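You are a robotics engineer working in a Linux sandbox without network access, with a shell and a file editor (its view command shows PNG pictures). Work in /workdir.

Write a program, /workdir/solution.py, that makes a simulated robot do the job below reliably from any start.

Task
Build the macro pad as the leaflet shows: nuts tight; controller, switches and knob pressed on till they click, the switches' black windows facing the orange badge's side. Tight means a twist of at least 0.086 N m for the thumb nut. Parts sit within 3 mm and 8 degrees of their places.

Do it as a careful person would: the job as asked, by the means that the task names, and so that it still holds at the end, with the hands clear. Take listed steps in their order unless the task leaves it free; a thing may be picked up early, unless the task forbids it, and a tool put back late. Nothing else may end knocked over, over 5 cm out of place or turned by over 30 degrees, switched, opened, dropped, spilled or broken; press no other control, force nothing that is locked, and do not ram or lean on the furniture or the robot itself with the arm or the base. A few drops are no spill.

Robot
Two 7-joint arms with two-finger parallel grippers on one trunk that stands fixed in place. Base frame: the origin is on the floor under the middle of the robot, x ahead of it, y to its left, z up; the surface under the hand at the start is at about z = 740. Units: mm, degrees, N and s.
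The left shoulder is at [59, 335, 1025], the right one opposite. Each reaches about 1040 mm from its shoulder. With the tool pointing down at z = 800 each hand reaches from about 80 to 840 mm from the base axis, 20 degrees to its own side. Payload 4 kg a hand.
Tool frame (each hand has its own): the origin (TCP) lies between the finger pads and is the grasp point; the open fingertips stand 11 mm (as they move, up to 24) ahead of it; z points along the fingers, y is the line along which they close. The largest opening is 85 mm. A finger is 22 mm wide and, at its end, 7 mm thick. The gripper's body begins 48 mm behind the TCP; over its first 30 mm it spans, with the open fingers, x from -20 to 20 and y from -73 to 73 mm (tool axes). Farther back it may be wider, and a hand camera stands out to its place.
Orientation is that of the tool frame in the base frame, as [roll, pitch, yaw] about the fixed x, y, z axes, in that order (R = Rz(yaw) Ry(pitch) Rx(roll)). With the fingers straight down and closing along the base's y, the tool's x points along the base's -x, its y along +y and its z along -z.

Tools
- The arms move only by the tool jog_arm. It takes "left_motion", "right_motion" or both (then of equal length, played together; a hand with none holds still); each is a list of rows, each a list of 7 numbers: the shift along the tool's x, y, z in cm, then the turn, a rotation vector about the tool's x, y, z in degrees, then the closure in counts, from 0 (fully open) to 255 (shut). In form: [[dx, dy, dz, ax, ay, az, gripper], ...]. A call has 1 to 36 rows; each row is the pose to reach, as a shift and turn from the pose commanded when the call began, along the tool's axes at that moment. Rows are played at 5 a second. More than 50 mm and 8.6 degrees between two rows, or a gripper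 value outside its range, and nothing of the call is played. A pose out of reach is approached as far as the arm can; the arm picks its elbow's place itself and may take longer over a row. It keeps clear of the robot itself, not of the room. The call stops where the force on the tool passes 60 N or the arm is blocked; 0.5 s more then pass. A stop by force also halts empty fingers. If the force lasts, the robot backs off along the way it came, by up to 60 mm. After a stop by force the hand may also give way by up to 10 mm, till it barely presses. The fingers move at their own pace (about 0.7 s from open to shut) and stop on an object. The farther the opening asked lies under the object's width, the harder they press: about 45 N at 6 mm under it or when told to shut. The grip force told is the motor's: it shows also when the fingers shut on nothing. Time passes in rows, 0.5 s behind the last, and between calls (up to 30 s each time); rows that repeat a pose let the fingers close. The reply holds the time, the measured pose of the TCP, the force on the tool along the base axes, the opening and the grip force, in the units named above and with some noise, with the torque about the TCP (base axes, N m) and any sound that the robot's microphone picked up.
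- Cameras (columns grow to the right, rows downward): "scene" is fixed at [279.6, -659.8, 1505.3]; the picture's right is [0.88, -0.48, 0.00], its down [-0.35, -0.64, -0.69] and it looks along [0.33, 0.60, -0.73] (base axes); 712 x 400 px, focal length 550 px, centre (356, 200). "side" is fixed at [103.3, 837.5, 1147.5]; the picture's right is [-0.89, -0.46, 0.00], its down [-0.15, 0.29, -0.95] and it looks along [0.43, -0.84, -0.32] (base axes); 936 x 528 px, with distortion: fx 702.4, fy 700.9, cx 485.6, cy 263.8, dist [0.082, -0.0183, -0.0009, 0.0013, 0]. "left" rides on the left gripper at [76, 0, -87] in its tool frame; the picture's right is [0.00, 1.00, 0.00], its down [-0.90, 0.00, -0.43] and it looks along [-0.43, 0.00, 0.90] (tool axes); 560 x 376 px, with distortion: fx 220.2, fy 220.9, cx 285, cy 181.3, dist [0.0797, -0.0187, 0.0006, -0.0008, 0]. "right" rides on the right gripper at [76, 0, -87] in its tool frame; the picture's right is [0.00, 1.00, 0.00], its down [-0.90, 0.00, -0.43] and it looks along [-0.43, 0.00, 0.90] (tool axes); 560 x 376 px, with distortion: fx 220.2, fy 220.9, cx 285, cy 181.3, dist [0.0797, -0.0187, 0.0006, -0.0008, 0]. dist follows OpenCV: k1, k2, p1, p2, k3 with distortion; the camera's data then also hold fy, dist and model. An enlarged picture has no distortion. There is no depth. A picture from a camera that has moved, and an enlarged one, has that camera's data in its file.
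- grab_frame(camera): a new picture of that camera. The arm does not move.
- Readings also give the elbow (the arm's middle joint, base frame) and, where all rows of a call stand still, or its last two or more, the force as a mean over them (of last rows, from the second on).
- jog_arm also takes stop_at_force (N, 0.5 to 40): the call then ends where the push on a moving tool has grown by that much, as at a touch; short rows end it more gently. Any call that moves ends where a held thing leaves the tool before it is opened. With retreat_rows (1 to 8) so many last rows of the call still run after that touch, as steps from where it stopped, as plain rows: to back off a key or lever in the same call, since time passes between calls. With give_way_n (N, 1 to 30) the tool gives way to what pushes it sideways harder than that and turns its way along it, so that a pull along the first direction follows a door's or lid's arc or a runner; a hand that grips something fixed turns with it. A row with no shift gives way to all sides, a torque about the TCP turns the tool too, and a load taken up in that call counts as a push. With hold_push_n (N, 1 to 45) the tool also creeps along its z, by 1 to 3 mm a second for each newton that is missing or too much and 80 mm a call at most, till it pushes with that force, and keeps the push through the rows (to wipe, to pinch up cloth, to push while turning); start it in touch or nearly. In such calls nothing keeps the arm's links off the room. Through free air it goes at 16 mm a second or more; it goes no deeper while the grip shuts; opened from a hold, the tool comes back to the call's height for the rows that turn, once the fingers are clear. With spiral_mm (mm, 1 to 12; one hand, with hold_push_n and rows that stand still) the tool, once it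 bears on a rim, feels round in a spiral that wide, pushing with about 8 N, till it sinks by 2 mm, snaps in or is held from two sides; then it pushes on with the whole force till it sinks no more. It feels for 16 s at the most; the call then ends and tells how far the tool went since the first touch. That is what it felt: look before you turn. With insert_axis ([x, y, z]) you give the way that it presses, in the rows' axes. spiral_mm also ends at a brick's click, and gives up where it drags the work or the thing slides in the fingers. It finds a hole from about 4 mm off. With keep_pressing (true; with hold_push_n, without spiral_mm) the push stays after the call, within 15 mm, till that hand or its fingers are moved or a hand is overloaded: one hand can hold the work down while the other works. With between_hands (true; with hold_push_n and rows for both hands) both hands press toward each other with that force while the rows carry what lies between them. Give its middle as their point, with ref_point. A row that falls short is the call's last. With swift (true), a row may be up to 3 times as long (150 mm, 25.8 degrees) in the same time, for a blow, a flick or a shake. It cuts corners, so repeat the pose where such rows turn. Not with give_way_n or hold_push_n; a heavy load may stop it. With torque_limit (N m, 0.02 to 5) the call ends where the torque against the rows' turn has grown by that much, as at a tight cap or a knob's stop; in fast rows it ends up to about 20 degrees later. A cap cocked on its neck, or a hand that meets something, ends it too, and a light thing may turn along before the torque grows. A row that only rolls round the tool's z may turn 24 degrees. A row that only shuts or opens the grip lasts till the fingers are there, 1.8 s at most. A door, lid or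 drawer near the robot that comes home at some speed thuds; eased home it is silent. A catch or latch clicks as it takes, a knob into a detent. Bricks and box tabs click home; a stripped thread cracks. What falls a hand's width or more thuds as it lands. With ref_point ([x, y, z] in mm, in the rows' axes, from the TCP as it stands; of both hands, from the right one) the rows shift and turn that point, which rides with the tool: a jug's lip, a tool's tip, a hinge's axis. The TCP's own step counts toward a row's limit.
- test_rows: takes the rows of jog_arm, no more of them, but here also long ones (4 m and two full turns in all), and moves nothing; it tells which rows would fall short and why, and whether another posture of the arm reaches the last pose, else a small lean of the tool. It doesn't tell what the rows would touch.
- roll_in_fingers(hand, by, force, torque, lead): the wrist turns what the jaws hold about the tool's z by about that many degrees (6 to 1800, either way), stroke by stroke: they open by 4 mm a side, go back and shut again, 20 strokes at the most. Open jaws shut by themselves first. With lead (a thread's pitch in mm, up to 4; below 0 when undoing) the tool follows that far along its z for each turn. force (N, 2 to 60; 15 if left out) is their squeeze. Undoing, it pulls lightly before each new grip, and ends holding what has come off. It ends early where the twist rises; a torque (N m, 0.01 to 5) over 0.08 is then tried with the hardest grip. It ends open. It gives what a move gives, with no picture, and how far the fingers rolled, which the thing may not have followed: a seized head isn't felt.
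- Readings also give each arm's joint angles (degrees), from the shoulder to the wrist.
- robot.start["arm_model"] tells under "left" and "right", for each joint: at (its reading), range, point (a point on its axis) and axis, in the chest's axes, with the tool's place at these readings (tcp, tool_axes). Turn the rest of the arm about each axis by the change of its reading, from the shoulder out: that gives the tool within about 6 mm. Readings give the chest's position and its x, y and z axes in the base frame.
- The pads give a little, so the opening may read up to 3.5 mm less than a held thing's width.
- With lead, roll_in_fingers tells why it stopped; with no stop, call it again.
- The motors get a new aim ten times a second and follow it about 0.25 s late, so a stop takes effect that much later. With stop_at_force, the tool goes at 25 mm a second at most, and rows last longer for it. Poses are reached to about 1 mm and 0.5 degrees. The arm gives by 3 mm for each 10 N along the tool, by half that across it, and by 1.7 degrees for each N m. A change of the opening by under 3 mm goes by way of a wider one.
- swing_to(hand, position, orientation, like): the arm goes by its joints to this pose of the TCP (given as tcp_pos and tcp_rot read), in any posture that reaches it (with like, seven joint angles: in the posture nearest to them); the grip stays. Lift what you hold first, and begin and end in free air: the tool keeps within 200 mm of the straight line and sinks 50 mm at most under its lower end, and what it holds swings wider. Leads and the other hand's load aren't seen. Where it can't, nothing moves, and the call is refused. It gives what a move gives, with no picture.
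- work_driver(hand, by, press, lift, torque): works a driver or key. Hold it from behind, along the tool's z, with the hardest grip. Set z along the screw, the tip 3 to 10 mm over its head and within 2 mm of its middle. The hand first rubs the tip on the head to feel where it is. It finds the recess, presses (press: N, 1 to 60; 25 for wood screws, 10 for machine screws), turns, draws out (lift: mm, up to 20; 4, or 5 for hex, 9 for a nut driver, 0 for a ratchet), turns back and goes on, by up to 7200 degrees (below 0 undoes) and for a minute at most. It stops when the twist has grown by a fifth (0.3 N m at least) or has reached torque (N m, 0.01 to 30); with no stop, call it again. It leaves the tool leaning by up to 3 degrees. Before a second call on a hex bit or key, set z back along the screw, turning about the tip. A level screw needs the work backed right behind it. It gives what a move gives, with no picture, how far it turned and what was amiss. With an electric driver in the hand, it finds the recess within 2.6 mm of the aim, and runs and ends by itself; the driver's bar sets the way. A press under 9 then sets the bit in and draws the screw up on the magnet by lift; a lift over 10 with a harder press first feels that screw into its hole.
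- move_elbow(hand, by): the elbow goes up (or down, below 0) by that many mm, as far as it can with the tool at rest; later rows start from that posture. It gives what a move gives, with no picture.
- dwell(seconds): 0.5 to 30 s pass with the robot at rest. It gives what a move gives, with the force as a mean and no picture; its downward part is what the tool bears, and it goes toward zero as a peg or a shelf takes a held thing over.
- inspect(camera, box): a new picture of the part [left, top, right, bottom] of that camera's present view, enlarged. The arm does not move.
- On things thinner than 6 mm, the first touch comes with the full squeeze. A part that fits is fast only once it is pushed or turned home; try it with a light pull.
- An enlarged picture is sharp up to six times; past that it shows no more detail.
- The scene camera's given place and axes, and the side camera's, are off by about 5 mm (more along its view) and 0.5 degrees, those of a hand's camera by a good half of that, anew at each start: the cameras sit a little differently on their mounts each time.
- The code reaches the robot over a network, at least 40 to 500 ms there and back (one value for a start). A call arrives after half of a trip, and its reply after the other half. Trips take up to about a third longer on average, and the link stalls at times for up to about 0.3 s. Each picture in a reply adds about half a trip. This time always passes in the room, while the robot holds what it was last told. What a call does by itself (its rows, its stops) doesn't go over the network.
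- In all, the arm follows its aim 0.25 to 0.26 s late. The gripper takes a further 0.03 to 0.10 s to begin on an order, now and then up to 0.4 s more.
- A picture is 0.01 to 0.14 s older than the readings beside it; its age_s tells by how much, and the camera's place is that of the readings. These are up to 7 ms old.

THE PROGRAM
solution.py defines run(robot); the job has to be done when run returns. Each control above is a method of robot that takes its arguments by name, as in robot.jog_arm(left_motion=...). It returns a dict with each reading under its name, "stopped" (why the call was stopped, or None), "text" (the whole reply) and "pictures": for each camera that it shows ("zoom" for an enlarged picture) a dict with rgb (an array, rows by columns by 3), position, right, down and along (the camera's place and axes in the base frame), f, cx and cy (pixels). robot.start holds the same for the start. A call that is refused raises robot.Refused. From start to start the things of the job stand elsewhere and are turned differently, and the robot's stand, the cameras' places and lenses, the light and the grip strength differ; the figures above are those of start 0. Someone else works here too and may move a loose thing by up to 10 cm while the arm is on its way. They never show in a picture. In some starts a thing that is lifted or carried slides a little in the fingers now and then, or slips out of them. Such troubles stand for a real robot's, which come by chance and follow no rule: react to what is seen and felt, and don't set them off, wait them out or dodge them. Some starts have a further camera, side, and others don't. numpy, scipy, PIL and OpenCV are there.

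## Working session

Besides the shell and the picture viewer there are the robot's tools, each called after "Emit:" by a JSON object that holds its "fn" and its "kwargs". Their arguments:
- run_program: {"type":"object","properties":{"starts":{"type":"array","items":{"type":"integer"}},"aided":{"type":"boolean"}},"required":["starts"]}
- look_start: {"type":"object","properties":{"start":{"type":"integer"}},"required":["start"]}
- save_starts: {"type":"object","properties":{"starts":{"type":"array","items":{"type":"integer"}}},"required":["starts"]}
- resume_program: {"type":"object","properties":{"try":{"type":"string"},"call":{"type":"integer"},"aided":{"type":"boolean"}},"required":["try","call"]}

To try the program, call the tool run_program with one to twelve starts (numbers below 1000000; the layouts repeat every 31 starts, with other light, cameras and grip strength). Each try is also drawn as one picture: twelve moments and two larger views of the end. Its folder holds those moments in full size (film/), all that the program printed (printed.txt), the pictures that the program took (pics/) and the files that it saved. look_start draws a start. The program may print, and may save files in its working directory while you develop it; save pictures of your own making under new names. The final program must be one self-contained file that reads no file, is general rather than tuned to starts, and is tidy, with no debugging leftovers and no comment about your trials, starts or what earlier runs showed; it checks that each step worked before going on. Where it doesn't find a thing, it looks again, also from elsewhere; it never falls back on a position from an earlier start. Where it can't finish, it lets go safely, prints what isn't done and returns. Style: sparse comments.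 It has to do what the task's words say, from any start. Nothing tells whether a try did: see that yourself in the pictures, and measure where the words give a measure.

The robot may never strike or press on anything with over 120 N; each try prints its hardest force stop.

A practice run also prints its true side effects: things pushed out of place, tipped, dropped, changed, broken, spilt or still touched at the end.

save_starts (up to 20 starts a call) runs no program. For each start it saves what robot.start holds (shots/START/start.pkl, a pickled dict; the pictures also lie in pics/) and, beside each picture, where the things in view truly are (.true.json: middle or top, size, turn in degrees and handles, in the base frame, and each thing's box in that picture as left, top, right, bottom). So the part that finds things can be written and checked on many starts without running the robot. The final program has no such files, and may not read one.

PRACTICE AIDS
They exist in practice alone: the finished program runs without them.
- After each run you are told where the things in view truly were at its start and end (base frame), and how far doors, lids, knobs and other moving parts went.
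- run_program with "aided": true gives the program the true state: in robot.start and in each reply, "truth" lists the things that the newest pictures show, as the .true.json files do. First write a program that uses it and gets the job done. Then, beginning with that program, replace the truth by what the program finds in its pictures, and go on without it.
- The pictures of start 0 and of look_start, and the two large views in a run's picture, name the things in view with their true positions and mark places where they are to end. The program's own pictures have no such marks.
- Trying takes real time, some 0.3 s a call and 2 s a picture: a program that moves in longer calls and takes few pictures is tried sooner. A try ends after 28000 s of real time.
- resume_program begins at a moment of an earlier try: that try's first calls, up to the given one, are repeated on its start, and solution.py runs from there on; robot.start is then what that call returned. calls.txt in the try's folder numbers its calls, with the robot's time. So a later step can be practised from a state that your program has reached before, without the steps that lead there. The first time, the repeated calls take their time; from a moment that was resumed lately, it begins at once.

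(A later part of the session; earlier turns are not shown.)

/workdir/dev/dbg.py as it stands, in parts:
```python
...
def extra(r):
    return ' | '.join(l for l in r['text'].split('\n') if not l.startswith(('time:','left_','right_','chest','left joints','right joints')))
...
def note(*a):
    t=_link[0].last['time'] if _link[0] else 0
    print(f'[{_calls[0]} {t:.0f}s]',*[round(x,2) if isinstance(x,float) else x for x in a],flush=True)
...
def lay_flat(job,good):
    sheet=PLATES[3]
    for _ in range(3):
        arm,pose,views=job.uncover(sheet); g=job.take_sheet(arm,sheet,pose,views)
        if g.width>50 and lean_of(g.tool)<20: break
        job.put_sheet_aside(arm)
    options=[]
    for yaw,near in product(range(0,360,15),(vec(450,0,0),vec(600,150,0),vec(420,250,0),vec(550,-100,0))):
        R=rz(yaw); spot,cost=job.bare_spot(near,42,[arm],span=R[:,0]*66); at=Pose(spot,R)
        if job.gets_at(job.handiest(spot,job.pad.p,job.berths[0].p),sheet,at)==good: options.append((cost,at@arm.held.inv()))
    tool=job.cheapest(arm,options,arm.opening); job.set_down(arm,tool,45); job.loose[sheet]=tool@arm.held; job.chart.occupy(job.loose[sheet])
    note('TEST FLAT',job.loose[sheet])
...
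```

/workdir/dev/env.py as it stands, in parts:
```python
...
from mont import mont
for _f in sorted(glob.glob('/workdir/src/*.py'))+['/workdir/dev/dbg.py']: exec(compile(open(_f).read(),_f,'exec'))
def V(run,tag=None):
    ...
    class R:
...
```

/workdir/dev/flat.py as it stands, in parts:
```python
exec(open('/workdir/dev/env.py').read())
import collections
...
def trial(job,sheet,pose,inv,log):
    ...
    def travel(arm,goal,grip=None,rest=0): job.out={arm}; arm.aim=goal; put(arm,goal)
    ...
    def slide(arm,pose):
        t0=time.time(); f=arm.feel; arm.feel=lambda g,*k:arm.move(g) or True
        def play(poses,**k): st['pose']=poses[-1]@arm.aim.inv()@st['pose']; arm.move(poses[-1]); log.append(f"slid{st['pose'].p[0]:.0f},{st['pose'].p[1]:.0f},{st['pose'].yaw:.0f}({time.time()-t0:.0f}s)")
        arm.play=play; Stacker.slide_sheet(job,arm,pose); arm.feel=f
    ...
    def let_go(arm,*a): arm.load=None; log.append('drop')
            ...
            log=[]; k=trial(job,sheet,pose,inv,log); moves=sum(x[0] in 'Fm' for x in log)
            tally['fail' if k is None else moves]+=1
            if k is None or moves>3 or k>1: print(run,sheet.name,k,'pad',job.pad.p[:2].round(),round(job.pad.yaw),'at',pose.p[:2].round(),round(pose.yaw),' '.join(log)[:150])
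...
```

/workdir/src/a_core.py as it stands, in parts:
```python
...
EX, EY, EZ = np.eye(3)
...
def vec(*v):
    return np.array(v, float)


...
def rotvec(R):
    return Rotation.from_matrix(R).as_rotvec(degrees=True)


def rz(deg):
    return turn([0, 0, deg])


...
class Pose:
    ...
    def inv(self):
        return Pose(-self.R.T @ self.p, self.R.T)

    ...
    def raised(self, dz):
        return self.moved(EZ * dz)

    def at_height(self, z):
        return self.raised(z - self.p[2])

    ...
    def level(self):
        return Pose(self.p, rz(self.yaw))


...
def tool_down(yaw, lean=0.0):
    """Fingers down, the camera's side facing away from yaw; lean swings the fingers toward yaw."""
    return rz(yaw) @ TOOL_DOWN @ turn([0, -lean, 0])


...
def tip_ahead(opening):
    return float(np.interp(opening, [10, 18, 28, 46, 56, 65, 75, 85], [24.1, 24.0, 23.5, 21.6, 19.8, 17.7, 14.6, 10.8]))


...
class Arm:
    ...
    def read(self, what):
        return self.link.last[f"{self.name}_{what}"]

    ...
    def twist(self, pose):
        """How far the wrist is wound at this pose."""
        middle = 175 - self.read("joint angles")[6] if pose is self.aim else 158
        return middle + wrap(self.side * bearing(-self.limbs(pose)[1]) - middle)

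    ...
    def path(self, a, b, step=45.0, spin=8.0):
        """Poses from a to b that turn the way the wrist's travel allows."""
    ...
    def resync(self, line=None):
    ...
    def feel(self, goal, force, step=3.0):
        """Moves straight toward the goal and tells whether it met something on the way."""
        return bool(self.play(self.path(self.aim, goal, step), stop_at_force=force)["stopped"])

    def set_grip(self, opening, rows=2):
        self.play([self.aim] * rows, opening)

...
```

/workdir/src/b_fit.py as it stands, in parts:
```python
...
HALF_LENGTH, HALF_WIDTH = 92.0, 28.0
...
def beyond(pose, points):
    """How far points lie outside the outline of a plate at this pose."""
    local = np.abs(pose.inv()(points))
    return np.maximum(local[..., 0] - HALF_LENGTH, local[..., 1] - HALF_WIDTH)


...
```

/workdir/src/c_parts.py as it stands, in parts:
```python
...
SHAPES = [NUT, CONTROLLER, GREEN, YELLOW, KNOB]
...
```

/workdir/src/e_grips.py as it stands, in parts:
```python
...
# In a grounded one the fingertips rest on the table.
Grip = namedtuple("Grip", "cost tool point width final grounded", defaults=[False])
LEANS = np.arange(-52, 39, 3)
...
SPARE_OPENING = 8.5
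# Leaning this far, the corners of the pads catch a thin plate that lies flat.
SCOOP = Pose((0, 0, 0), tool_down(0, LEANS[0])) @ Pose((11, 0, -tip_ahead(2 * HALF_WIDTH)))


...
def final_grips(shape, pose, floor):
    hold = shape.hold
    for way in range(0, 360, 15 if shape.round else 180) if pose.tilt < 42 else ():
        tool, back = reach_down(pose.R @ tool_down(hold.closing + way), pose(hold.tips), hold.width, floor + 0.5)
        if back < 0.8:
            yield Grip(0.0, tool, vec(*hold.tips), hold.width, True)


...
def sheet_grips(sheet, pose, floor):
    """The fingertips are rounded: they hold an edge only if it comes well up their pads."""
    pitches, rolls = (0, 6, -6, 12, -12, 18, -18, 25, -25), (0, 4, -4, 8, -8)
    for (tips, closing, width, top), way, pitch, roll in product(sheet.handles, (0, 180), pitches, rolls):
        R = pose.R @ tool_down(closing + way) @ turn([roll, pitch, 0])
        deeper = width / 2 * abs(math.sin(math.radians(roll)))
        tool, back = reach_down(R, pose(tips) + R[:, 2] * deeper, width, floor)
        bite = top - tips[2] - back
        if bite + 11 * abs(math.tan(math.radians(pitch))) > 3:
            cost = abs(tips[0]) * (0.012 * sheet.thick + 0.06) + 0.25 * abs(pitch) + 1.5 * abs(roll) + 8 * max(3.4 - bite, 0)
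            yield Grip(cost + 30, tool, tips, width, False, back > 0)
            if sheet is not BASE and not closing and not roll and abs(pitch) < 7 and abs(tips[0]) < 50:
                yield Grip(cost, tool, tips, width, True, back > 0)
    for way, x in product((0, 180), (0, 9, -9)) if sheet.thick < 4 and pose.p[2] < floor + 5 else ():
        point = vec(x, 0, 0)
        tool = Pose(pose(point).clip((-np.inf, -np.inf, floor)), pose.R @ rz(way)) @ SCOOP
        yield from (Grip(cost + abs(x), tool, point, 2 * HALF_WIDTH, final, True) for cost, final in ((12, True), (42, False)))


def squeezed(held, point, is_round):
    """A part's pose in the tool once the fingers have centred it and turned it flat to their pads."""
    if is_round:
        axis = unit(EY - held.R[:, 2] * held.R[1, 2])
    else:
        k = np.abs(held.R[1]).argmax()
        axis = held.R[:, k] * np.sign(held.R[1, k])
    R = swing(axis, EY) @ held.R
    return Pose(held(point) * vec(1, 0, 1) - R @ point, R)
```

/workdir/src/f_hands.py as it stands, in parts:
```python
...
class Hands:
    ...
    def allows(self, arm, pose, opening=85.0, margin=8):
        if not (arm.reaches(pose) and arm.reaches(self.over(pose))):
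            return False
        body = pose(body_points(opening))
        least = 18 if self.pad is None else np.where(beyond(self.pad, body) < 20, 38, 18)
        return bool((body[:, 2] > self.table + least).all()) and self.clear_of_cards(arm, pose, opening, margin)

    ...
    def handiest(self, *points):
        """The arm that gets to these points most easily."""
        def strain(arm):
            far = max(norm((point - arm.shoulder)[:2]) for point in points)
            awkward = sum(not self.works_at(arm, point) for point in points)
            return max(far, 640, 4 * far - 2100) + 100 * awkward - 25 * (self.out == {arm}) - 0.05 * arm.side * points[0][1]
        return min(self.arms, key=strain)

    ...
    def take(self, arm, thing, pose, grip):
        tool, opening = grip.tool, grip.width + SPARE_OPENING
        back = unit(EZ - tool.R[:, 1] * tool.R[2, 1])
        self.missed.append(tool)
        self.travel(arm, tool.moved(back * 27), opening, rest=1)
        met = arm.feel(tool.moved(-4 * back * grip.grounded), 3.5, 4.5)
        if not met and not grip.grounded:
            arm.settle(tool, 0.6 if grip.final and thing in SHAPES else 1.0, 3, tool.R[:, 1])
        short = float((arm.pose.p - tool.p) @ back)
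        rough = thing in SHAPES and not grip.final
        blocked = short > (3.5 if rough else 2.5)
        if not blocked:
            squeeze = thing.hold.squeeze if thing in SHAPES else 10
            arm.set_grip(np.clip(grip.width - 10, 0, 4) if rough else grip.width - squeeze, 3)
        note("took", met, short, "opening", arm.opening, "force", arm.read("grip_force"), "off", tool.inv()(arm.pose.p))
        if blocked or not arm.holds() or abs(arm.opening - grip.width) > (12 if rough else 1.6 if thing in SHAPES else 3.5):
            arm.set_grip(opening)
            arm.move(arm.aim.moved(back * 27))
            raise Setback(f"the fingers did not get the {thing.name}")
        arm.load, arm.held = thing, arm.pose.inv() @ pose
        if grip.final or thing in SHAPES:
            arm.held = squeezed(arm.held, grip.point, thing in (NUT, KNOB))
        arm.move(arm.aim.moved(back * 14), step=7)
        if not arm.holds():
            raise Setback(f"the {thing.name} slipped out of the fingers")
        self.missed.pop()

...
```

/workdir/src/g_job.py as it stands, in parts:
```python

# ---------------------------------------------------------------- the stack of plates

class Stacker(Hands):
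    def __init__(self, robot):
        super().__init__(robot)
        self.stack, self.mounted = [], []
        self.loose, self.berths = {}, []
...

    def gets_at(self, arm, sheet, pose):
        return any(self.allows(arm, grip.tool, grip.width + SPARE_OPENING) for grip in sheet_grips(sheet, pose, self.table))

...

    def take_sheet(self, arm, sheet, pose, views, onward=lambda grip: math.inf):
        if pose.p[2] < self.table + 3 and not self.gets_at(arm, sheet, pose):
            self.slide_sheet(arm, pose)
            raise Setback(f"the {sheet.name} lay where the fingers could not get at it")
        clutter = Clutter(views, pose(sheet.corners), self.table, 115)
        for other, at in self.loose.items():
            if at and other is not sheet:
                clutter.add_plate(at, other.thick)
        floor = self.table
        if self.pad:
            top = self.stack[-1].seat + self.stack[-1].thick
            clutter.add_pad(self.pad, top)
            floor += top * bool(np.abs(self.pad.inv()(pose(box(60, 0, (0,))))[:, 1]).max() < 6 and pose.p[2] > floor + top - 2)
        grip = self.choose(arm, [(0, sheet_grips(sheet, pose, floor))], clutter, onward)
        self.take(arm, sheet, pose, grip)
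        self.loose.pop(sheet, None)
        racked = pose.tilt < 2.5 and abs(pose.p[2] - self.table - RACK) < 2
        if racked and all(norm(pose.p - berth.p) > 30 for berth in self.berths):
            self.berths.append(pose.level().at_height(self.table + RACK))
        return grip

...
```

Emit:
{"fn": "run_program", "kwargs": {"starts": [4,5,8,12], "aided": true}}

```text
start 4: the program ran to its end; ended at 1107 s after 759 calls; force stops 0; side effects: none; picture: runs/039_start4/film.png
truly, at the start (base frame, mm): steel base middle [490.0, 148.0, 754.0], turned 1.0 degrees; bottom frame middle [560.0, 362.0, 754.0], turned -100.0 degrees; pad circuit board middle [734.0, 358.0, 758.0], turned -170.0 degrees; spacer frame middle [393.0, 393.0, 754.0], turned -100.0 degrees; switch plate middle [644.0, 347.0, 753.0], turned -100.0 degrees; thumb nut middle [660.0, 159.0, 745.0], turned 40.0 degrees; thumb nut middle [358.0, -92.0, 745.0], turned -52.0 degrees; thumb nut middle [670.0, -344.0, 745.0], turned -169.0 degrees; thumb nut middle [623.0, -89.0, 749.0], turned -114.0 degrees; plug-in controller middle [671.0, -27.0, 746.0], turned -13.0 degrees; pad switch middle [497.0, -227.0, 755.0], turned -164.0 degrees; pad switch middle [560.0, 12.0, 747.0], turned -44.0 degrees; pad switch middle [694.0, -158.0, 751.0], turned 117.0 degrees; pad switch middle [715.0, -172.0, 752.0], turned -4.0 degrees; pad switch middle [676.0, 91.0, 747.0], turned -156.0 degrees; pad switch middle [589.0, -222.0, 748.0], turned -87.0 degrees
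truly, at the end (base frame, mm): steel base middle [490.0, 148.0, 754.0], turned 1.0 degrees; bottom frame middle [489.0, 148.0, 752.0], turned 1.0 degrees; pad circuit board middle [489.0, 148.0, 765.0], turned 1.0 degrees; spacer frame middle [428.0, -4.0, 750.0], turned -81.0 degrees; switch plate middle [441.0, -2.0, 741.0], turned 0.0 degrees; thumb nut middle [660.0, 159.0, 745.0], turned 40.0 degrees; thumb nut middle [358.0, -92.0, 745.0], turned -52.0 degrees; thumb nut middle [670.0, -344.0, 745.0], turned -169.0 degrees; thumb nut middle [623.0, -89.0, 749.0], turned -114.0 degrees; plug-in controller middle [671.0, -27.0, 746.0], turned -13.0 degrees; pad switch middle [497.0, -227.0, 755.0], turned -164.0 degrees; pad switch middle [560.0, 12.0, 747.0], turned -44.0 degrees; pad switch middle [694.0, -158.0, 751.0], turned 117.0 degrees; pad switch middle [715.0, -172.0, 752.0], turned -4.0 degrees; pad switch middle [676.0, 91.0, 747.0], turned -156.0 degrees; pad switch middle [589.0, -222.0, 748.0], turned -87.0 degrees
et at it
[745 1078s] pad <[-0.93 -1.4  -0.02] tilt 0.0 yaw 2.3> 0.35
[745 1078s] switch plate chart (0.58, 0.86, <[440.76  -2.23 738.98] tilt 0.3 yaw 0.1>)
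[750 1088s] switch plate <[440.79  -2.02 739.49] tilt 0.0 yaw 0.1> scores [0.89, 0.66] from guess [0.03 0.21 0.51]
[750 1088s] side 20 0.0
[750 1088s] side 20 1.0
[750 1088s] slide <[440.79  -2.02 739.49] tilt 0.0 yaw 0.1> <[440.79  17.98 759.76] tilt 180.0 yaw -30.1> 370.0
switch plate: the switch plate lay where the fingers could not get at it
[754 1096s] TROUBLE the switch plate lay where the fingers could not get at it
[760 1107s] END

start 5: the program ran to its end; ended at 858 s after 622 calls; force stops 0; side effects: none; picture: runs/039_start5/film.png
truly, at the start (base frame, mm): steel base middle [437.0, 33.0, 754.0], turned 161.0 degrees; bottom frame middle [634.0, 287.0, 754.0], turned -81.0 degrees; pad circuit board middle [550.0, 274.0, 762.0], turned -81.0 degrees; spacer frame middle [466.0, 261.0, 754.0], turned -81.0 degrees; switch plate middle [718.0, 300.0, 753.0], turned -81.0 degrees; thumb nut middle [677.0, 108.0, 745.0], turned -49.0 degrees; thumb nut middle [722.0, 85.0, 745.0], turned -90.0 degrees; thumb nut middle [809.0, -128.0, 745.0], turned -29.0 degrees; thumb nut middle [416.0, -117.0, 745.0], turned -105.0 degrees; plug-in controller middle [572.0, 128.0, 746.0], turned 62.0 degrees; pad switch middle [427.0, -59.0, 747.0], turned -113.0 degrees; pad switch middle [735.0, -13.0, 747.0], turned -129.0 degrees; pad switch middle [756.0, 42.0, 747.0], turned -44.0 degrees; pad switch middle [634.0, -44.0, 747.0], turned -17.0 degrees; pad switch middle [561.0, -329.0, 753.0], turned -61.0 degrees; pad switch middle [694.0, -320.0, 747.0], turned 22.0 degrees
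truly, at the end (base frame, mm): steel base middle [437.0, 33.0, 754.0], turned 161.0 degrees; bottom frame middle [436.0, 33.0, 752.0], turned 160.0 degrees; pad circuit board middle [436.0, 33.0, 765.0], turned 160.0 degrees; spacer frame middle [437.0, 33.0, 758.0], turned 161.0 degrees; switch plate middle [437.0, 33.0, 761.0], turned 160.0 degrees; thumb nut middle [677.0, 108.0, 745.0], turned -49.0 degrees; thumb nut middle [722.0, 85.0, 745.0], turned -90.0 degrees; thumb nut middle [809.0, -128.0, 745.0], turned -29.0 degrees; thumb nut middle [416.0, -117.0, 745.0], turned -105.0 degrees; plug-in controller middle [572.0, 128.0, 746.0], turned 62.0 degrees; pad switch middle [427.0, -59.0, 747.0], turned -113.0 degrees; pad switch middle [735.0, -13.0, 747.0], turned -129.0 degrees; pad switch middle [756.0, 42.0, 747.0], turned -44.0 degrees; pad switch middle [634.0, -44.0, 747.0], turned -17.0 degrees; pad switch middle [561.0, -329.0, 753.0], turned -61.0 degrees; pad switch middle [694.0, -320.0, 747.0], turned 22.0 degrees
831s] switch plate <[551.77 274.   751.62] tilt 0.9 yaw 99.0> scores [0.92, 0.71] from guess [ 1.29  0.46 -0.08]
[601 831s] side 20 0.0
[601 831s] side 20 1.0
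[601 831s] grip left final cost 0.0 2.64 lean 0.89 at [ 0.   0.  -3.3] crowd 0.0
[604 836s] took False 0.47 opening 56.3 force 21.5 off [ 0.86  0.57 -0.37]
[607 840s] held <[-0.67 -0.15 -0.22] tilt 0.3 yaw 0.1> 0.93 1 view 207
[607 840s] pad <[-0.2  -0.56 -0.04] tilt 0.0 yaw 0.1> 0.95
[614 848s] lowered <[ 0.23 -0.49  2.7 ] tilt 0.0 yaw -0.1>
[620 853s] laid <[ 0.11  0.03 -0.2 ] tilt 0.5 yaw -0.2> 0.87 ends [ 0.07 -0.48]
[622 858s] END

start 8: the program ran to its end; ended at 635 s after 430 calls; force stops 0; side effects: none; picture: runs/039_start8/film.png
truly, at the start (base frame, mm): steel base middle [467.0, 23.0, 754.0], turned 179.0 degrees; bottom frame middle [650.0, 346.0, 754.0], turned -82.0 degrees; pad circuit board middle [566.0, 334.0, 762.0], turned -82.0 degrees; spacer frame middle [482.0, 323.0, 754.0], turned -82.0 degrees; switch plate middle [734.0, 357.0, 753.0], turned -82.0 degrees; thumb nut middle [690.0, 43.0, 745.0], turned -4.0 degrees; thumb nut middle [409.0, -246.0, 745.0], turned 133.0 degrees; thumb nut middle [786.0, 13.0, 745.0], turned -46.0 degrees; thumb nut middle [613.0, 82.0, 745.0], turned -173.0 degrees; plug-in controller middle [739.0, -42.0, 746.0], turned -154.0 degrees; pad switch middle [492.0, -62.0, 747.0], turned 107.0 degrees; pad switch middle [673.0, -216.0, 752.0], turned 88.0 degrees; pad switch middle [599.0, 118.0, 747.0], turned -35.0 degrees; pad switch middle [679.0, -185.0, 751.0], turned -12.0 degrees; pad switch middle [626.0, -71.0, 755.0], turned -87.0 degrees; pad switch middle [489.0, -291.0, 748.0], turned -36.0 degrees
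truly, at the end (base frame, mm): steel base middle [467.0, 23.0, 754.0], turned 179.0 degrees; bottom frame middle [467.0, 23.0, 752.0], turned 179.0 degrees; pad circuit board middle [466.0, 23.0, 765.0], turned 179.0 degrees; spacer frame middle [467.0, 23.0, 758.0], turned 179.0 degrees; switch plate middle [467.0, 23.0, 761.0], turned 179.0 degrees; thumb nut middle [690.0, 43.0, 745.0], turned -4.0 degrees; thumb nut middle [409.0, -246.0, 745.0], turned 133.0 degrees; thumb nut middle [786.0, 13.0, 745.0], turned -46.0 degrees; thumb nut middle [613.0, 82.0, 745.0], turned -173.0 degrees; plug-in controller middle [739.0, -42.0, 746.0], turned -154.0 degrees; pad switch middle [492.0, -62.0, 747.0], turned 107.0 degrees; pad switch middle [673.0, -216.0, 752.0], turned 88.0 degrees; pad switch middle [599.0, 118.0, 747.0], turned -35.0 degrees; pad switch middle [679.0, -185.0, 751.0], turned -12.0 degrees; pad switch middle [626.0, -71.0, 755.0], turned -87.0 degrees; pad switch middle [489.0, -291.0, 748.0], turned -36.0 degrees
08 604s] switch plate <[482.51 322.41 751.9 ] tilt 0.1 yaw 97.9> scores [0.9, 0.68] from guess [ 0.83 -0.68  0.1 ]
[408 604s] side 20 0.0
[408 604s] side 20 1.0
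[408 604s] grip left final cost 0.0 3.36 lean 0.13 at [ 0.   0.  -3.3] crowd 0.0
[411 609s] took False -0.2 opening 55.8 force 20.4 off [ 0.25 -0.56 -0.3 ]
[414 614s] held <[-0.04 -0.07 -0.61] tilt 0.3 yaw -0.0> 0.97 1 view 122
[414 614s] pad <[-0.09  0.06  0.01] tilt 0.0 yaw 0.2> 0.96
[422 623s] lowered <[-0.01 -0.45  2.8 ] tilt 0.3 yaw 0.0>
[428 629s] laid <[-0.29  0.12  0.18] tilt 0.4 yaw -0.0> 0.91 ends [0.01 0.35]
[430 635s] END

start 12: the program ran to its end; ended at 706 s after 475 calls; force stops 0; side effects: none; picture: runs/039_start12/film.png
truly, at the start (base frame, mm): steel base middle [467.0, 68.0, 754.0], turned -1.0 degrees; bottom frame middle [681.0, 344.0, 754.0], turned -78.0 degrees; pad circuit board middle [822.0, 424.0, 759.0], turned 24.0 degrees; spacer frame middle [515.0, 307.0, 754.0], turned -78.0 degrees; switch plate middle [764.0, 362.0, 753.0], turned -77.0 degrees; thumb nut middle [700.0, -303.0, 745.0], turned 163.0 degrees; thumb nut middle [761.0, -151.0, 745.0], turned 54.0 degrees; thumb nut middle [763.0, -316.0, 745.0], turned 177.0 degrees; thumb nut middle [378.0, -118.0, 745.0], turned -12.0 degrees; plug-in controller middle [636.0, 84.0, 746.0], turned -154.0 degrees; pad switch middle [605.0, -46.0, 747.0], turned -159.0 degrees; pad switch middle [429.0, -41.0, 747.0], turned 136.0 degrees; pad switch middle [647.0, -137.0, 751.0], turned -170.0 degrees; pad switch middle [599.0, 3.0, 747.0], turned -43.0 degrees; pad switch middle [698.0, -171.0, 751.0], turned -169.0 degrees; pad switch middle [464.0, -160.0, 747.0], turned -41.0 degrees
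truly, at the end (base frame, mm): steel base middle [467.0, 68.0, 754.0], turned -1.0 degrees; bottom frame middle [467.0, 68.0, 752.0], turned -1.0 degrees; pad circuit board middle [467.0, 67.0, 765.0], turned -1.0 degrees; spacer frame middle [467.0, 68.0, 758.0], turned -1.0 degrees; switch plate middle [468.0, 68.0, 761.0], turned -1.0 degrees; thumb nut middle [700.0, -303.0, 745.0], turned 163.0 degrees; thumb nut middle [761.0, -151.0, 745.0], turned 54.0 degrees; thumb nut middle [763.0, -316.0, 745.0], turned 177.0 degrees; thumb nut middle [378.0, -118.0, 745.0], turned -12.0 degrees; plug-in controller middle [636.0, 84.0, 746.0], turned -154.0 degrees; pad switch middle [605.0, -46.0, 747.0], turned -159.0 degrees; pad switch middle [429.0, -41.0, 747.0], turned 136.0 degrees; pad switch middle [647.0, -137.0, 751.0], turned -170.0 degrees; pad switch middle [599.0, 3.0, 747.0], turned -43.0 degrees; pad switch middle [698.0, -171.0, 751.0], turned -169.0 degrees; pad switch middle [464.0, -160.0, 747.0], turned -41.0 degrees

[457 681s] switch plate <[515.04 307.87 752.17] tilt 0.9 yaw 102.6> scores [0.87, 0.66] from guess [0.43 0.36 0.37]
[457 681s] side 20 0.0
[457 681s] side 20 1.0
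[457 681s] grip left final cost 0.0 2.12 lean 0.92 at [ 0.   0.  -3.3] crowd 0.0
[461 687s] took False -0.26 opening 55.9 force 31.2 off [-0.73 -0.08  0.26]
[464 692s] held <[-0.12  0.06 -0.42] tilt 0.3 yaw 0.1> 0.95 1 view 143
[464 692s] pad <[-0.46 -0.36  0.02] tilt 0.0 yaw -0.2> 0.96
[467 696s] lowered <[ 0.22 -0.09  2.45] tilt 0.1 yaw -0.0>
[473 702s] laid <[0.2  0.15 0.56] tilt 0.3 yaw -0.2> 0.9 ends [0.55 0.58]
[475 706s] END
```

```bash
cd /workdir; grep -h "TEST SCOOP" runs/039*/printed.txt | cut -d']' -f2- | sort | cut -c12-130; for s in 4 5 8 12; do echo == $s; sed -n '/STEP 6/,$p' runs/039_start$s/printed.txt | grep "TEST FLAT\|TROUBLE\|slid\|SLIP\|plate <\|frame <\|took\|grip \|set down" | cut -c1-170 | head -24; done
```

```text
 -38 9 3 F -0.1 3.28 G 8.0 0.0 [56.2, 56.2, 53.4] [True, False]
 -38 9 3 F 0.7 2.91 G 6.0 6.0 [55.9, 55.9, 55.9] [True, True]
 -38 9 3 F 0.7 3.97 G 6.1 6.3 [56.1, 56.1, 56.1] [True, True]
 -38 9 3 F 0.8 3.29 G 4.8 4.4 [55.8, 55.8, 55.8] [True, True]
 -38 9 3 F 1.3 2.64 G 4.8 4.3 [55.9, 55.9, 55.9] [True, True]
 -38 9 3 F 1.3 2.78 G 7.4 7.7 [55.9, 55.9, 55.9] [True, True]
 -38 9 3 F 2.1 4.47 G 9.3 7.8 [55.9, 55.9, 55.9] [True, True]
 -38 9 3 F 5.4 5.46 G 7.0 5.7 [56.0, 56.0, 56.0] [True, True]
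 -52 3.5 10 F 0.0 2.53 G 28.1 0.1 [56.1, 48.6, 46.3] [False, False]
 -52 3.5 10 F 0.2 2.69 G 20.0 19.7 [56.1, 56.1, 56.1] [True, True]
 -52 3.5 10 F 0.5 2.49 G 28.6 28.3 [55.7, 55.7, 55.7] [True, True]
 -52 3.5 10 F 0.7 2.34 G 19.2 19.4 [56.2, 56.2, 56.2] [True, True]
 -52 3.5 10 F 0.8 2.53 G 35.9 36.2 [55.9, 55.9, 55.9] [True, True]
 -52 3.5 10 F 0.9 2.72 G 17.9 22.3 [56.3, 56.3, 56.3] [True, True]
 -52 3.5 10 F 1.2 2.73 G 19.5 19.6 [55.7, 55.7, 55.7] [True, True]
 -52 3.5 10 F 1.3 2.81 G 34.9 35.3 [55.9, 55.9, 55.9] [True, True]
 -52 3.5 3 F 0.7 2.44 G 9.3 8.8 [56.0, 56.0, 56.0] [True, True]
 -52 3.5 3 F 0.8 2.36 G 6.5 7.1 [55.9, 55.9, 55.9] [True, True]
 -52 3.5 3 F 0.8 2.38 G 6.6 6.7 [55.8, 55.8, 55.8] [True, True]
 -52 3.5 3 F 1.1 2.24 G 6.8 6.7 [56.0, 56.0, 56.0] [True, True]
 -52 3.5 3 F 1.1 2.28 G 8.3 7.8 [56.0, 56.0, 56.0] [True, True]
 -52 3.5 3 F 1.1 2.51 G 9.0 8.0 [55.9, 55.9, 55.9] [True, True]
 -52 3.5 3 F 1.4 2.33 G 6.4 6.0 [55.9, 55.9, 55.9] [True, True]
 -52 3.5 3 F 1.6 2.65 G 8.1 7.4 [55.9, 55.9, 55.9] [True, True]
 -52 9 10 F -0.1 2.97 G 28.9 28.1 [55.9, 55.9, 55.9] [True, True]
 -52 9 10 F -0.2 2.3 G 32.7 32.7 [55.7, 55.7, 55.7] [True, True]
 -52 9 10 F 0.9 2.67 G 20.0 20.0 [56.2, 56.2, 56.2] [True, True]
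 -52 9 10 F 1.4 2.32 G 19.2 19.0 [55.9, 55.9, 55.9] [True, True]
 -52 9 10 F 1.4 3.58 G 40.1 40.3 [55.8, 55.8, 55.8] [True, True]
 -52 9 10 F 1.6 1.69 G 28.8 29.0 [55.9, 55.9, 55.9] [True, True]
 -52 9 10 F 2.0 2.77 G 19.5 19.3 [55.9, 55.9, 55.9] [True, True]
 -52 9 10 F 2.1 2.69 G 19.9 20.2 [56.3, 56.3, 56.3] [True, True]
 -52 9 3 F 0.1 2.12 G 6.5 6.8 [55.7, 55.7, 55.7] [True, True]
 -52 9 3 F 0.6 2.49 G 6.5 6.2 [56.1, 56.1, 56.1] [True, True]
 -52 9 3 F 0.7 2.49 G 8.9 7.5 [56.3, 56.3, 56.3] [True, True]
 -52 9 3 F 0.8 3.32 G 8.7 8.1 [55.9, 55.9, 55.9] [True, True]
 -52 9 3 F 1.6 3.08 G 9.3 8.8 [56.4, 56.4, 56.4] [True, True]
 -52 9 3 F 1.7 2.49 G 9.5 8.3 [55.9, 55.9, 55.9] [True, True]
 -52 9 3 F 2.1 2.32 G 6.3 6.7 [55.9, 55.9, 55.9] [True, True]
 -52 9 3 F 2.1 2.71 G 8.2 7.4 [56.0, 56.0, 56.0] [True, True]
 0 9 3 F 1.0 5.77 G 1.8 0.1 [53.5, 53.3, 53.3] [False, False]
 0 9 3 F 1.1 5.81 G 0.8 0.1 [53.7, 53.0, 53.0] [False, False]
 0 9 3 F 1.4 5.82 G 2.9 0.1 [54.1, 52.3, 52.3] [False, False]
 0 9 3 F 1.9 6.58 G 2.1 0.0 [53.6, 53.1, 53.1] [False, False]
 0 9 3 F 2.0 6.03 G 2.1 0.0 [53.8, 52.1, 52.1] [False, False]
 0 9 3 F 2.8 7.15 G 2.2 0.0 [53.4, 52.4, 52.4] [False, False]
 0 9 3 F 3.2 8.27 G 3.8 0.0 [53.6, 53.2, 53.2] [False, False]
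 0 9 3 F 4.0 7.31 G 3.0 0.1 [54.8, 53.3, 53.3] [False, False]
== 4
[305 491s] spacer frame <[392.82 392.96 752.33] tilt 1.2 yaw -100.6> scores [0.87, 0.67] from guess [ 0.37  0.01 -0.31]
[305 491s] grip left final cost 1.5 6.75 lean 6.08 at [ 0.    0.   -2.13] crowd 0.0
[309 500s] took False 0.3 opening 56.4 force 35.2 off [ 0.58 -1.19 -0.32]
[357 564s] TROUBLE the spacer frame does not lie flat on the stack
[389 603s] spacer frame <[490.26 148.01 758.3 ] tilt 1.0 yaw 1.2> scores [0.92, 0.71] from guess [-0.05  0.18  0.56]
[393 607s] switch plate <[478.02 158.17 756.6 ] tilt 1.5 yaw 87.0> scores [0.44, 0.42, 0.44, 0.42, 0.3, 0.3, 0.34, 0.33, 0.34, 0.35, 0.5, 0.5, 0.32, 0.32, 0.78, 0.62] fro
[417 640s] grip left final cost 1.5 4.01 lean 6.09 at [ 0.    0.   -2.13] crowd 0.0
[420 648s] took True -0.53 opening 56.2 force 34.2 off [ 1.45 -0.56 -1.13]
[457 695s] TROUBLE the spacer frame does not lie flat on the stack
[488 731s] spacer frame <[490.43 148.82 758.18] tilt 0.8 yaw 1.2> scores [0.94, 0.74] from guess [ 0.3   0.13 -0.35]
[492 735s] switch plate <[477.9  154.48 756.51] tilt 0.1 yaw 86.9> scores [0.42, 0.44, 0.42, 0.44, 0.32, 0.33, 0.29, 0.29, 0.48, 0.48, 0.34, 0.32, 0.77, 0.58, 0.29, 0.27]
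[516 768s] grip left final cost 0.0 2.19 lean 0.76 at [ 0.    0.   -2.13] crowd 0.0
[519 776s] took True -0.87 opening 55.9 force 36.2 off [ 0.95  0.68 -1.44]
[556 821s] switch plate <[477.52 158.34 756.56] tilt 1.6 yaw 87.2> scores [0.81, 0.61, 0.81, 0.61, 0.81, 0.61, 0.46, 0.46, 0.54, 0.55, 0.46, 0.46, 0.48, 0.5, 0.43, 0.44] 
[556 821s] grip left moving cost 34.06 34.51 lean 1.63 at [52.   0.  -3.3] crowd 0.0
[560 828s] took False -0.03 opening 55.9 force 38.5 off [-0.57  0.07 -0.47]
[563 839s] set down 3.43 lean 0.11 opening 55.9
[565 841s] TEST FLAT <[440.   -2.  739.6] tilt 0.0 yaw 0.0>
[596 880s] spacer frame <[430.83 -16.87 749.16] tilt 6.2 yaw -83.0> scores [0.9, 0.69] from guess [ 0.24  0.03 -0.56]
[606 890s] switch plate <[440.72  -2.11 739.63] tilt 0.3 yaw -0.1> scores [0.87, 0.66] from guess [ 0.02 -0.02 -0.18]
[606 890s] slide <[440.72  -2.11 739.63] tilt 0.3 yaw -0.1> <[440.72  17.89 759.76] tilt 180.0 yaw -29.9> 505.0
[610 897s] TROUBLE the switch plate lay where the fingers could not get at it
[642 940s] switch plate <[440.81  -1.92 739.47] tilt 0.3 yaw 0.1> scores [0.89, 0.67] from guess [0.19 0.48 0.11]
[642 940s] slide <[440.81  -1.92 739.47] tilt 0.3 yaw 0.1> <[440.81  18.08 759.76] tilt 180.0 yaw -30.1> 405.0
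== 5
[305 452s] spacer frame <[466.41 260.84 750.96] tilt 0.3 yaw -81.3> scores [0.95, 0.76] from guess [-0.1   0.23  0.26]
[305 452s] grip left final cost 0.0 4.93 lean 0.33 at [ 0.    0.   -2.13] crowd 0.0
[308 459s] took False 0.17 opening 55.8 force 20.2 off [ 0.59  0.81 -0.47]
[328 482s] switch plate <[551.3  273.61 751.58] tilt 0.2 yaw 98.9> scores [0.9, 0.75] from guess [-0.08 -0.25 -0.34]
[328 482s] grip left moving cost 30.0 32.62 lean 0.25 at [ 0.   0.  -3.3] crowd 0.0
[331 489s] took False 0.21 opening 56.0 force 22.0 off [-0.34 -1.04 -0.51]
[334 500s] set down 3.39 lean 0.12 opening 56.0
[336 503s] TEST FLAT <[500.  424.  739.7] tilt 0.0 yaw 180.0>
[367 537s] switch plate <[501.92 424.9  739.37] tilt 0.1 yaw 179.8> scores [0.97, 0.73] from guess [-0.2  -0.01 -0.17]
[367 537s] slide <[501.92 424.9  739.37] tilt 0.1 yaw 179.8> <[441.92 424.9  759.86] tilt 180.0 yaw -89.8> 38.0
[371 552s] slid <[ 0.1  -0.08 -1.74] tilt 0.2 yaw -0.1> [1.1 0.  4.5] 54.4 
[373 555s] TROUBLE the switch plate lay where the fingers could not get at it
[404 588s] switch plate <[468.55 428.55 739.46] tilt 0.1 yaw 151.9> scores [0.94, 0.74] from guess [-0.12  0.23 -0.05]
[404 588s] slide <[468.55 428.55 739.46] tilt 0.1 yaw 151.9> <[488.55 428.55 759.86] tilt 180.0 yaw -106.9> 18.0
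[408 600s] slid <[-0.04 -0.38 -1.44] tilt 0.0 yaw 0.0> [ 0.1 -0.7  4. ] 54.4 
[410 602s] TROUBLE the switch plate lay where the fingers could not get at it
[441 636s] switch plate <[479.14 430.79 739.52] tilt 0.2 yaw 138.4> scores [0.93, 0.75] from guess [-0.13  0.26  0.4 ]
[441 636s] slide <[479.14 430.79 739.52] tilt 0.2 yaw 138.4> <[439.14 410.79 759.86] tilt 180.0 yaw -93.4> 58.94
[445 648s] slid <[ 1.   -0.2  -1.24] tilt 0.2 yaw 0.1> [0.3 0.7 4.7] 54.6 
[447 650s] TROUBLE the switch plate lay where the fingers could not get at it
[478 681s] switch plate <[453.8  405.33 739.11] tilt 0.3 yaw 120.1> scores [0.92, 0.72] from guess [-0.16  0.01 -0.08]
[478 681s] slide <[453.8  405.33 739.11] tilt 0.3 yaw 120.1> <[473.8  425.33 759.86] tilt 180.0 yaw -105.1> 10.66
[482 691s]    SLIP stopped in row 3 (left hand): the held thing left the tool; the commanded pose i [[458.3, 409.9, 761.9], [359.2, -446.3, 929.3]]
[482 691s] slid <[10.87 18.98 -2.04] tilt 0.3 yaw -12.4> [ 0.4  0.1 -0.2] 53.9 stopped in row 3 (left hand): the held thing left the tool; the commanded pose is now the m
== 8
[301 460s] spacer frame <[481.68 323.09 751.63] tilt 0.6 yaw -82.2> scores [0.94, 0.74] from guess [-0.1  -0.32 -0.15]
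[301 460s] grip left final cost 0.0 3.74 lean 0.6 at [ 0.    0.   -2.13] crowd 0.0
[304 467s] took False -0.31 opening 55.8 force 20.1 off [-0.09 -0.25 -0.1 ]
[320 486s] switch plate <[565.52 334.23 751.78] tilt 0.7 yaw 97.5> scores [0.88, 0.71] from guess [-0.23 -0.01 -0.21]
[320 486s] grip left moving cost 30.0 32.15 lean 0.67 at [ 0.   0.  -3.3] crowd 0.0
[323 493s] took False 0.41 opening 56.0 force 21.1 off [-0.28 -0.31 -0.21]
[326 504s] set down 3.39 lean 0.08 opening 56.0
[328 506s] TEST FLAT <[512.  172.  739.8] tilt 0.0 yaw 15.0>
[359 539s] switch plate <[511.92 171.4  739.44] tilt 0.4 yaw 15.1> scores [0.95, 0.71] from guess [-0.23  0.2   0.21]
[359 539s] slide <[511.92 171.4  739.44] tilt 0.4 yaw 15.1> <[491.92 171.4  759.96] tilt 180.0 yaw -30.1> 19.0
[363 546s] slid <[-1.9  -0.87 -1.04] tilt 0.4 yaw -0.0> [ 2.2 -0.3  5.4] 54.9 
[365 549s] TROUBLE the switch plate lay where the fingers could not get at it
[396 582s] switch plate <[495.41 171.12 739.44] tilt 0.2 yaw 25.3> scores [0.97, 0.73] from guess [-0.22  0.27  0.25]
[396 582s] grip left moving cost 42.0 42.3 lean 52.01 at [0. 0. 0.] crowd 0.0
[399 589s] took True -0.86 opening 56.1 force 19.2 off [ 0.09 -0.9  -0.61]
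[402 598s] set down -0.27 lean 52.09 opening 56.1
[408 604s] switch plate <[482.51 322.41 751.9 ] tilt 0.1 yaw 97.9> scores [0.9, 0.68] from guess [ 0.83 -0.68  0.1 ]
[408 604s] grip left final cost 0.0 3.36 lean 0.13 at [ 0.   0.  -3.3] crowd 0.0
[411 609s] took False -0.2 opening 55.8 force 20.4 off [ 0.25 -0.56 -0.3 ]
== 12
[318 497s] spacer frame <[514.61 307.51 752.62] tilt 1.9 yaw -77.4> scores [0.91, 0.75] from guess [-0.03  0.01 -0.05]
[318 497s] grip left final cost 0.0 5.37 lean 1.88 at [ 0.    0.   -2.13] crowd 0.0
[321 505s] took False -0.84 opening 56.0 force 30.5 off [0.14 0.83 0.02]
[337 524s] switch plate <[612.26 193.79 739.77] tilt 0.6 yaw 61.0> scores [0.93, 0.79] from guess [ 0.08  0.07 -0.38]
[337 524s] grip left moving cost 42.0 65.66 lean 51.91 at [0. 0. 0.] crowd 0.0
[340 534s]    SLIP stopped in row 3 (left hand): the held thing left the tool; the commanded pose i [[617.0, 202.9, 762.9], [360.3, -446.1, 929.1]]
[340 534s] took True -1.06 opening 46.0 force 0.5 off [ 0.85  0.02 -2.53]
[342 536s] TEST TROUBLE the fingers did not get the switch plate
[373 570s] switch plate <[615.7  189.76 739.96] tilt 0.4 yaw 60.9> scores [0.95, 0.78] from guess [-0.1   0.32  0.08]
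[373 570s] grip left moving cost 51.0 80.99 lean 52.0 at [-9.  0.  0.] crowd 0.0
[376 578s]    SLIP stopped in row 3 (left hand): the held thing left the tool; the commanded pose i [[617.7, 189.3, 762.9], [360.1, -444.9, 932.0]]
[376 578s] took True -1.11 opening 45.9 force 0.7 off [ 1.19 -1.8  -1.87]
[378 580s] TROUBLE the fingers did not get the switch plate
[409 614s] switch plate <[612.92 190.25 739.85] tilt 0.7 yaw 60.9> scores [0.92, 0.75] from guess [ 0.07  0.28 -0.02]
[409 614s] grip left moving cost 51.0 100.41 lean 52.17 at [-9.  0.  0.] crowd 0.0
[412 622s]    SLIP stopped in row 3 (left hand): the held thing left the tool; the commanded pose i [[614.3, 189.3, 762.9], [361.4, -445.3, 929.4]]
[412 622s] took True -0.9 opening 46.5 force 0.9 off [ 1.78 -1.41 -1.32]
[414 625s] TROUBLE the fingers did not get the switch plate
[445 658s] switch plate <[609.41 191.03 740.06] tilt 0.2 yaw 60.9> scores [0.94, 0.76] from guess [-0.4   0.34  0.86]
[445 658s] grip left moving cost 51.0 111.52 lean 51.76 at [9. 0. 0.] crowd 0.0
[448 666s] took True -1.39 opening 56.0 force 28.5 off [-0.3  -0.16 -0.4 ]
[451 674s] set down 0.43 lean 52.04 opening 56.0
[457 681s] switch plate <[515.04 307.87 752.17] tilt 0.9 yaw 102.6> scores [0.87, 0.66] from guess [0.43 0.36 0.37]
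[457 681s] grip left final cost 0.0 2.12 lean 0.92 at [ 0.   0.  -3.3] crowd 0.0
```

```bash
cut -c1-230 /tmp/f5.txt | grep -v skip | tail -14; cut -c1-230 /tmp/f6.txt | grep -v skip | tail -8
```

```text
036_start7 switch plate 2 pad [410. 112.] 61 at [518. 140.] 51 l m52 !hands cannot meet  rack l m0 @404,-128 turned l slid364,-168,-135(1s) drop !switch plate lay w l m52 rack l F0
033_start8 switch plate 3 pad [467.  23.] 179 at [625. 222.] -180 l slid545,162,-135(1s) drop !switch plate lay w l m52 !hands cannot meet  rack l m0 @434,-98 turned l slid374,-118,15(1s) drop !switch plate lay w l m
033_start8 switch plate 3 pad [467.  23.] 179 at [699. 295.] -172 l slid759,215,-82(1s) drop !switch plate lay w l m52 !hands cannot meet  rack l m0 @434,-98 turned l slid374,-118,15(1s) drop !switch plate lay w l m5
036_start41 switch plate 2 pad [507.  39.] -132 at [585. 179.] -57 l slid625,139,-87(1s) drop !switch plate lay w l m52 !hands cannot meet  rack l m0 rack turned l F0
036_start41 switch plate 2 pad [507.  39.] -132 at [587. 153.] 158 l slid647,113,83(1s) drop !switch plate lay w l m52 !hands cannot meet  rack l m0 rack turned l F0
030_start11 switch plate 2 pad [ 514. -103.] 14 at [665.  67.] 16 l slid665,7,76(1s) drop !switch plate lay w l m52 !hands cannot meet  rack l m0 @434,22 turned l m52 rack l F0
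030_start11 switch plate None pad [ 514. -103.] 14 at [784. 192.] -90 l !switch plate lay w l !switch plate lay w l !switch plate lay w l !switch plate lay w l !switch plate lay w l !switch plate lay w l !switch plate la
036_start12 switch plate 3 pad [467.  67.] -1 at [620. 176.] -1 l slid700,136,-91(1s) drop !switch plate lay w l m52 !hands cannot meet  rack l m0 @440,154 turned l slid400,174,45(1s) drop !switch plate lay w l m52
036_start12 switch plate 3 pad [467.  67.] -1 at [575. 236.] 25 l slid515,176,40(1s) drop !switch plate lay w l m52 !hands cannot meet  rack l m0 @440,154 turned l slid400,174,-135(1s) drop !switch plate lay w l m5
033_start14 switch plate 2 pad [403. 146.] -176 at [452. 277.] 178 l slid472,257,-137(1s) drop !switch plate lay w l m52 !hands cannot meet  rack l m0 rack turned l F0
033_start14 switch plate 2 pad [403. 146.] -176 at [549. 290.] 168 l slid629,210,93(1s) drop !switch plate lay w l m52 !hands cannot meet  rack l m0 rack turned l F0
033_start15 switch plate 2 pad [543.  -2.] -85 at [640. 230.] -69 l m52 !hands cannot meet  rack l m0 @458,-146 turned l slid398,-226,45(1s) drop !switch plate lay w l m52 rack l F0
033_start15 switch plate 2 pad [543.  -2.] -85 at [672. 214.] -70 l m52 !hands cannot meet  rack l m0 @458,-146 turned l slid398,-226,45(1s) drop !switch plate lay w l m52 rack l F0
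== switch plate {4: 17, 3: 8, 'fail': 1}
== bottom frame {1: 36, 2: 9}
== circuit board {2: 34, 1: 3, 3: 2}
== spacer frame {1: 39}
```

```bash
cd /workdir; python3 - <<'E'
import sys; sys.path.insert(0,'/workdir/dev'); from ed import *
rep('e_grips','''Grip = namedtuple("Grip", "cost tool point width final grounded", defaults=[False])''','''Grip = namedtuple("Grip", "cost tool point width final grounded squeeze", defaults=[False, 10])''')
rep('e_grips','''# Leaning this far, the corners of the pads catch a thin plate that lies flat.
SCOOP = Pose((0, 0, 0), tool_down(0, LEANS[0])) @ Pose((11, 0, -tip_ahead(2 * HALF_WIDTH)))
''','')
rep('e_grips','''yield Grip(0.0, tool, vec(*hold.tips), hold.width, True)''','''yield Grip(0.0, tool, vec(*hold.tips), hold.width, True, squeeze=hold.squeeze)''')
s=open('/workdir/src/e_grips.py').read()
a=s.index('    for way, x in product((0, 180), (0, 9, -9)) if'); b=s.index('def squeezed')
s=s[:a]+'''    if sheet.thick < 4 and pose.p[2] < floor + 5:
        yield from corner_grips(pose, floor)


def corner_grips(pose, floor, places=(0, 9, -9)):
    """With the hand leaning far over, the corners of the pads catch a thin plate that lies flat."""
    for (lean, cost), way, x in product(((-52, 12), (-40, 22), (38, 26)), (0, 180), places):
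        point, corner = vec(x, 0, 0), vec(math.copysign(11, lean), 0, tip_ahead(2 * HALF_WIDTH))
        tool = Pose(pose(point).clip((-np.inf, -np.inf, floor)), pose.R @ tool_down(way, lean)) @ Pose(-corner)
        for final in (True, False):
            yield Grip(cost + abs(x) + 30 * (not final), tool, point, 2 * HALF_WIDTH, final, True, 3)


'''+s[b:]
open('/workdir/src/e_grips.py','w').write(s)
rep('f_hands','''            squeeze = thing.hold.squeeze if thing in SHAPES else 10
            arm.set_grip(np.clip(grip.width - 10, 0, 4) if rough else grip.width - squeeze, 3)''','''            arm.set_grip(np.clip(grip.width - 10, 0, 4) if rough else grip.width - grip.squeeze, 3)''')
s=open('/workdir/src/g_job.py').read()
a=s.index('    def gets_at'); b=s.index('    def take_sheet')
s=s[:a]+'''    def manages(self, arm, grips):
        return any(self.allows(arm, grip.tool, grip.width + SPARE_OPENING) for grip in grips)

    def slide_sheet(self, arm, pose):
        """Shoves a thin plate sideways and round, loose between the fingertips, to where a leaning hand can take it."""
        gap = beyond(pose, self.chart.grid)
        things = self.chart.grid[(self.chart.room <= 0) & (gap > 6) & (gap < 200)]
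        pose, opening, options = pose.level().at_height(self.table), 2 * HALF_WIDTH + SPARE_OPENING, []
        for by, y, way in product(range(-90, 91, 10), range(-120, 121, 20), (0, 180)):
            there, cage = pose @ Pose(EY * y), Pose(EZ * tip_ahead(opening), tool_down(way))
            tools = [at @ cage for at in (pose, there, there @ Pose((0, 0, 0), rz(by + CAGE_PLAY * np.sign(by))))]
            if all(self.allows(arm, tool) for tool in tools) and np.ptp([arm.twist(tool) for tool in tools]) < 170:
                passed = [there @ Pose((0, 0, 0), rz(spin)) for spin in (by - 8, by + 8, by * 0.6, by * 0.3, 0)]
                if all(self.manages(arm, corner_grips(at, self.table, [0])) for at in passed[:2]):
                    swept = np.min([beyond(at, things) for at in passed + [pose @ Pose(EY * y / 2)]], 0) < 6
                    options.append((swept.sum() + abs(by) / 5 + abs(y) / 5, tools))
        if options:
            start, there, end = min(options, key=lambda option: option[0])[1]
            note("slide", pose, end, min(option[0] for option in options))
            self.travel(arm, start.raised(25), opening, rest=1)
            if arm.feel(start.raised(-5), 3.5, 4.5) and arm.pose.p[2] < start.p[2] + 1:
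                arm.play([start] * 4 + arm.path(start, there, 5) + arm.path(there, end, spin=4), hold_push_n=4)
                note("slid", end.inv() @ arm.pose, arm.force, arm.opening, extra(self.link.last))
                arm.resync()
            self.let_go(arm)

'''+s[b:]
s=s.replace('not self.gets_at(arm, sheet, pose):','not self.manages(arm, sheet_grips(sheet, pose, self.table)):')
s=s.replace('''the stack of plates

class''','''the stack of plates

CAGE_PLAY = 20.0


class''')
open('/workdir/src/g_job.py','w').write(s)
s=open('/workdir/dev/dbg.py').read().replace("job.gets_at(job.handiest(spot,job.pad.p,job.berths[0].p),sheet,at)","job.manages(job.handiest(spot,job.pad.p,job.berths[0].p),sheet_grips(sheet,at,job.table))"); open('/workdir/dev/dbg.py','w').write(s)
s=open('/workdir/dev/flat.py').read()
s=s.replace("def play(poses,**k): st['pose']=poses[-1]@arm.aim.inv()@st['pose'];","def play(poses,**k): by=rotvec(poses[-1].R@arm.aim.R.T)[2]; st['pose']=poses[-1]@arm.aim.inv()@st['pose']@Pose((0,0,0),rz(-20*np.sign(round(by))));")
s=s.replace("tally['fail' if k is None else moves]+=1","tally['fail' if k is None else moves]+=1; tally['slides']+=sum(x.startswith('slid') for x in log)")
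open('/workdir/dev/flat.py','w').write(s)
E
grep -n "hold.squeeze\|\.squeeze" src/*.py; (timeout 900 python3 dev/flat.py 5 3 > /tmp/f6.txt 2>&1 &); time timeout 550 python3 dev/flat.py 7 5 2>&1 | grep -v skip | cut -c1-220| tail -30; cut -c1-220 /tmp/f6.txt
```

```text
src/e_grips.py:44:            yield Grip(0.0, tool, vec(*hold.tips), hold.width, True, squeeze=hold.squeeze)
src/f_hands.py:208:            arm.set_grip(np.clip(grip.width - 10, 0, 4) if rough else grip.width - grip.squeeze, 3)
== switch plate {1: 59, 'slides': 34, 2: 6}
031_start3 skip
031_start9 skip
034_start44 skip
== circuit board {2: 28, 'slides': 0, 1: 11}
real	0m57.387s
user	0m56.143s
sys	0m0.204s
```

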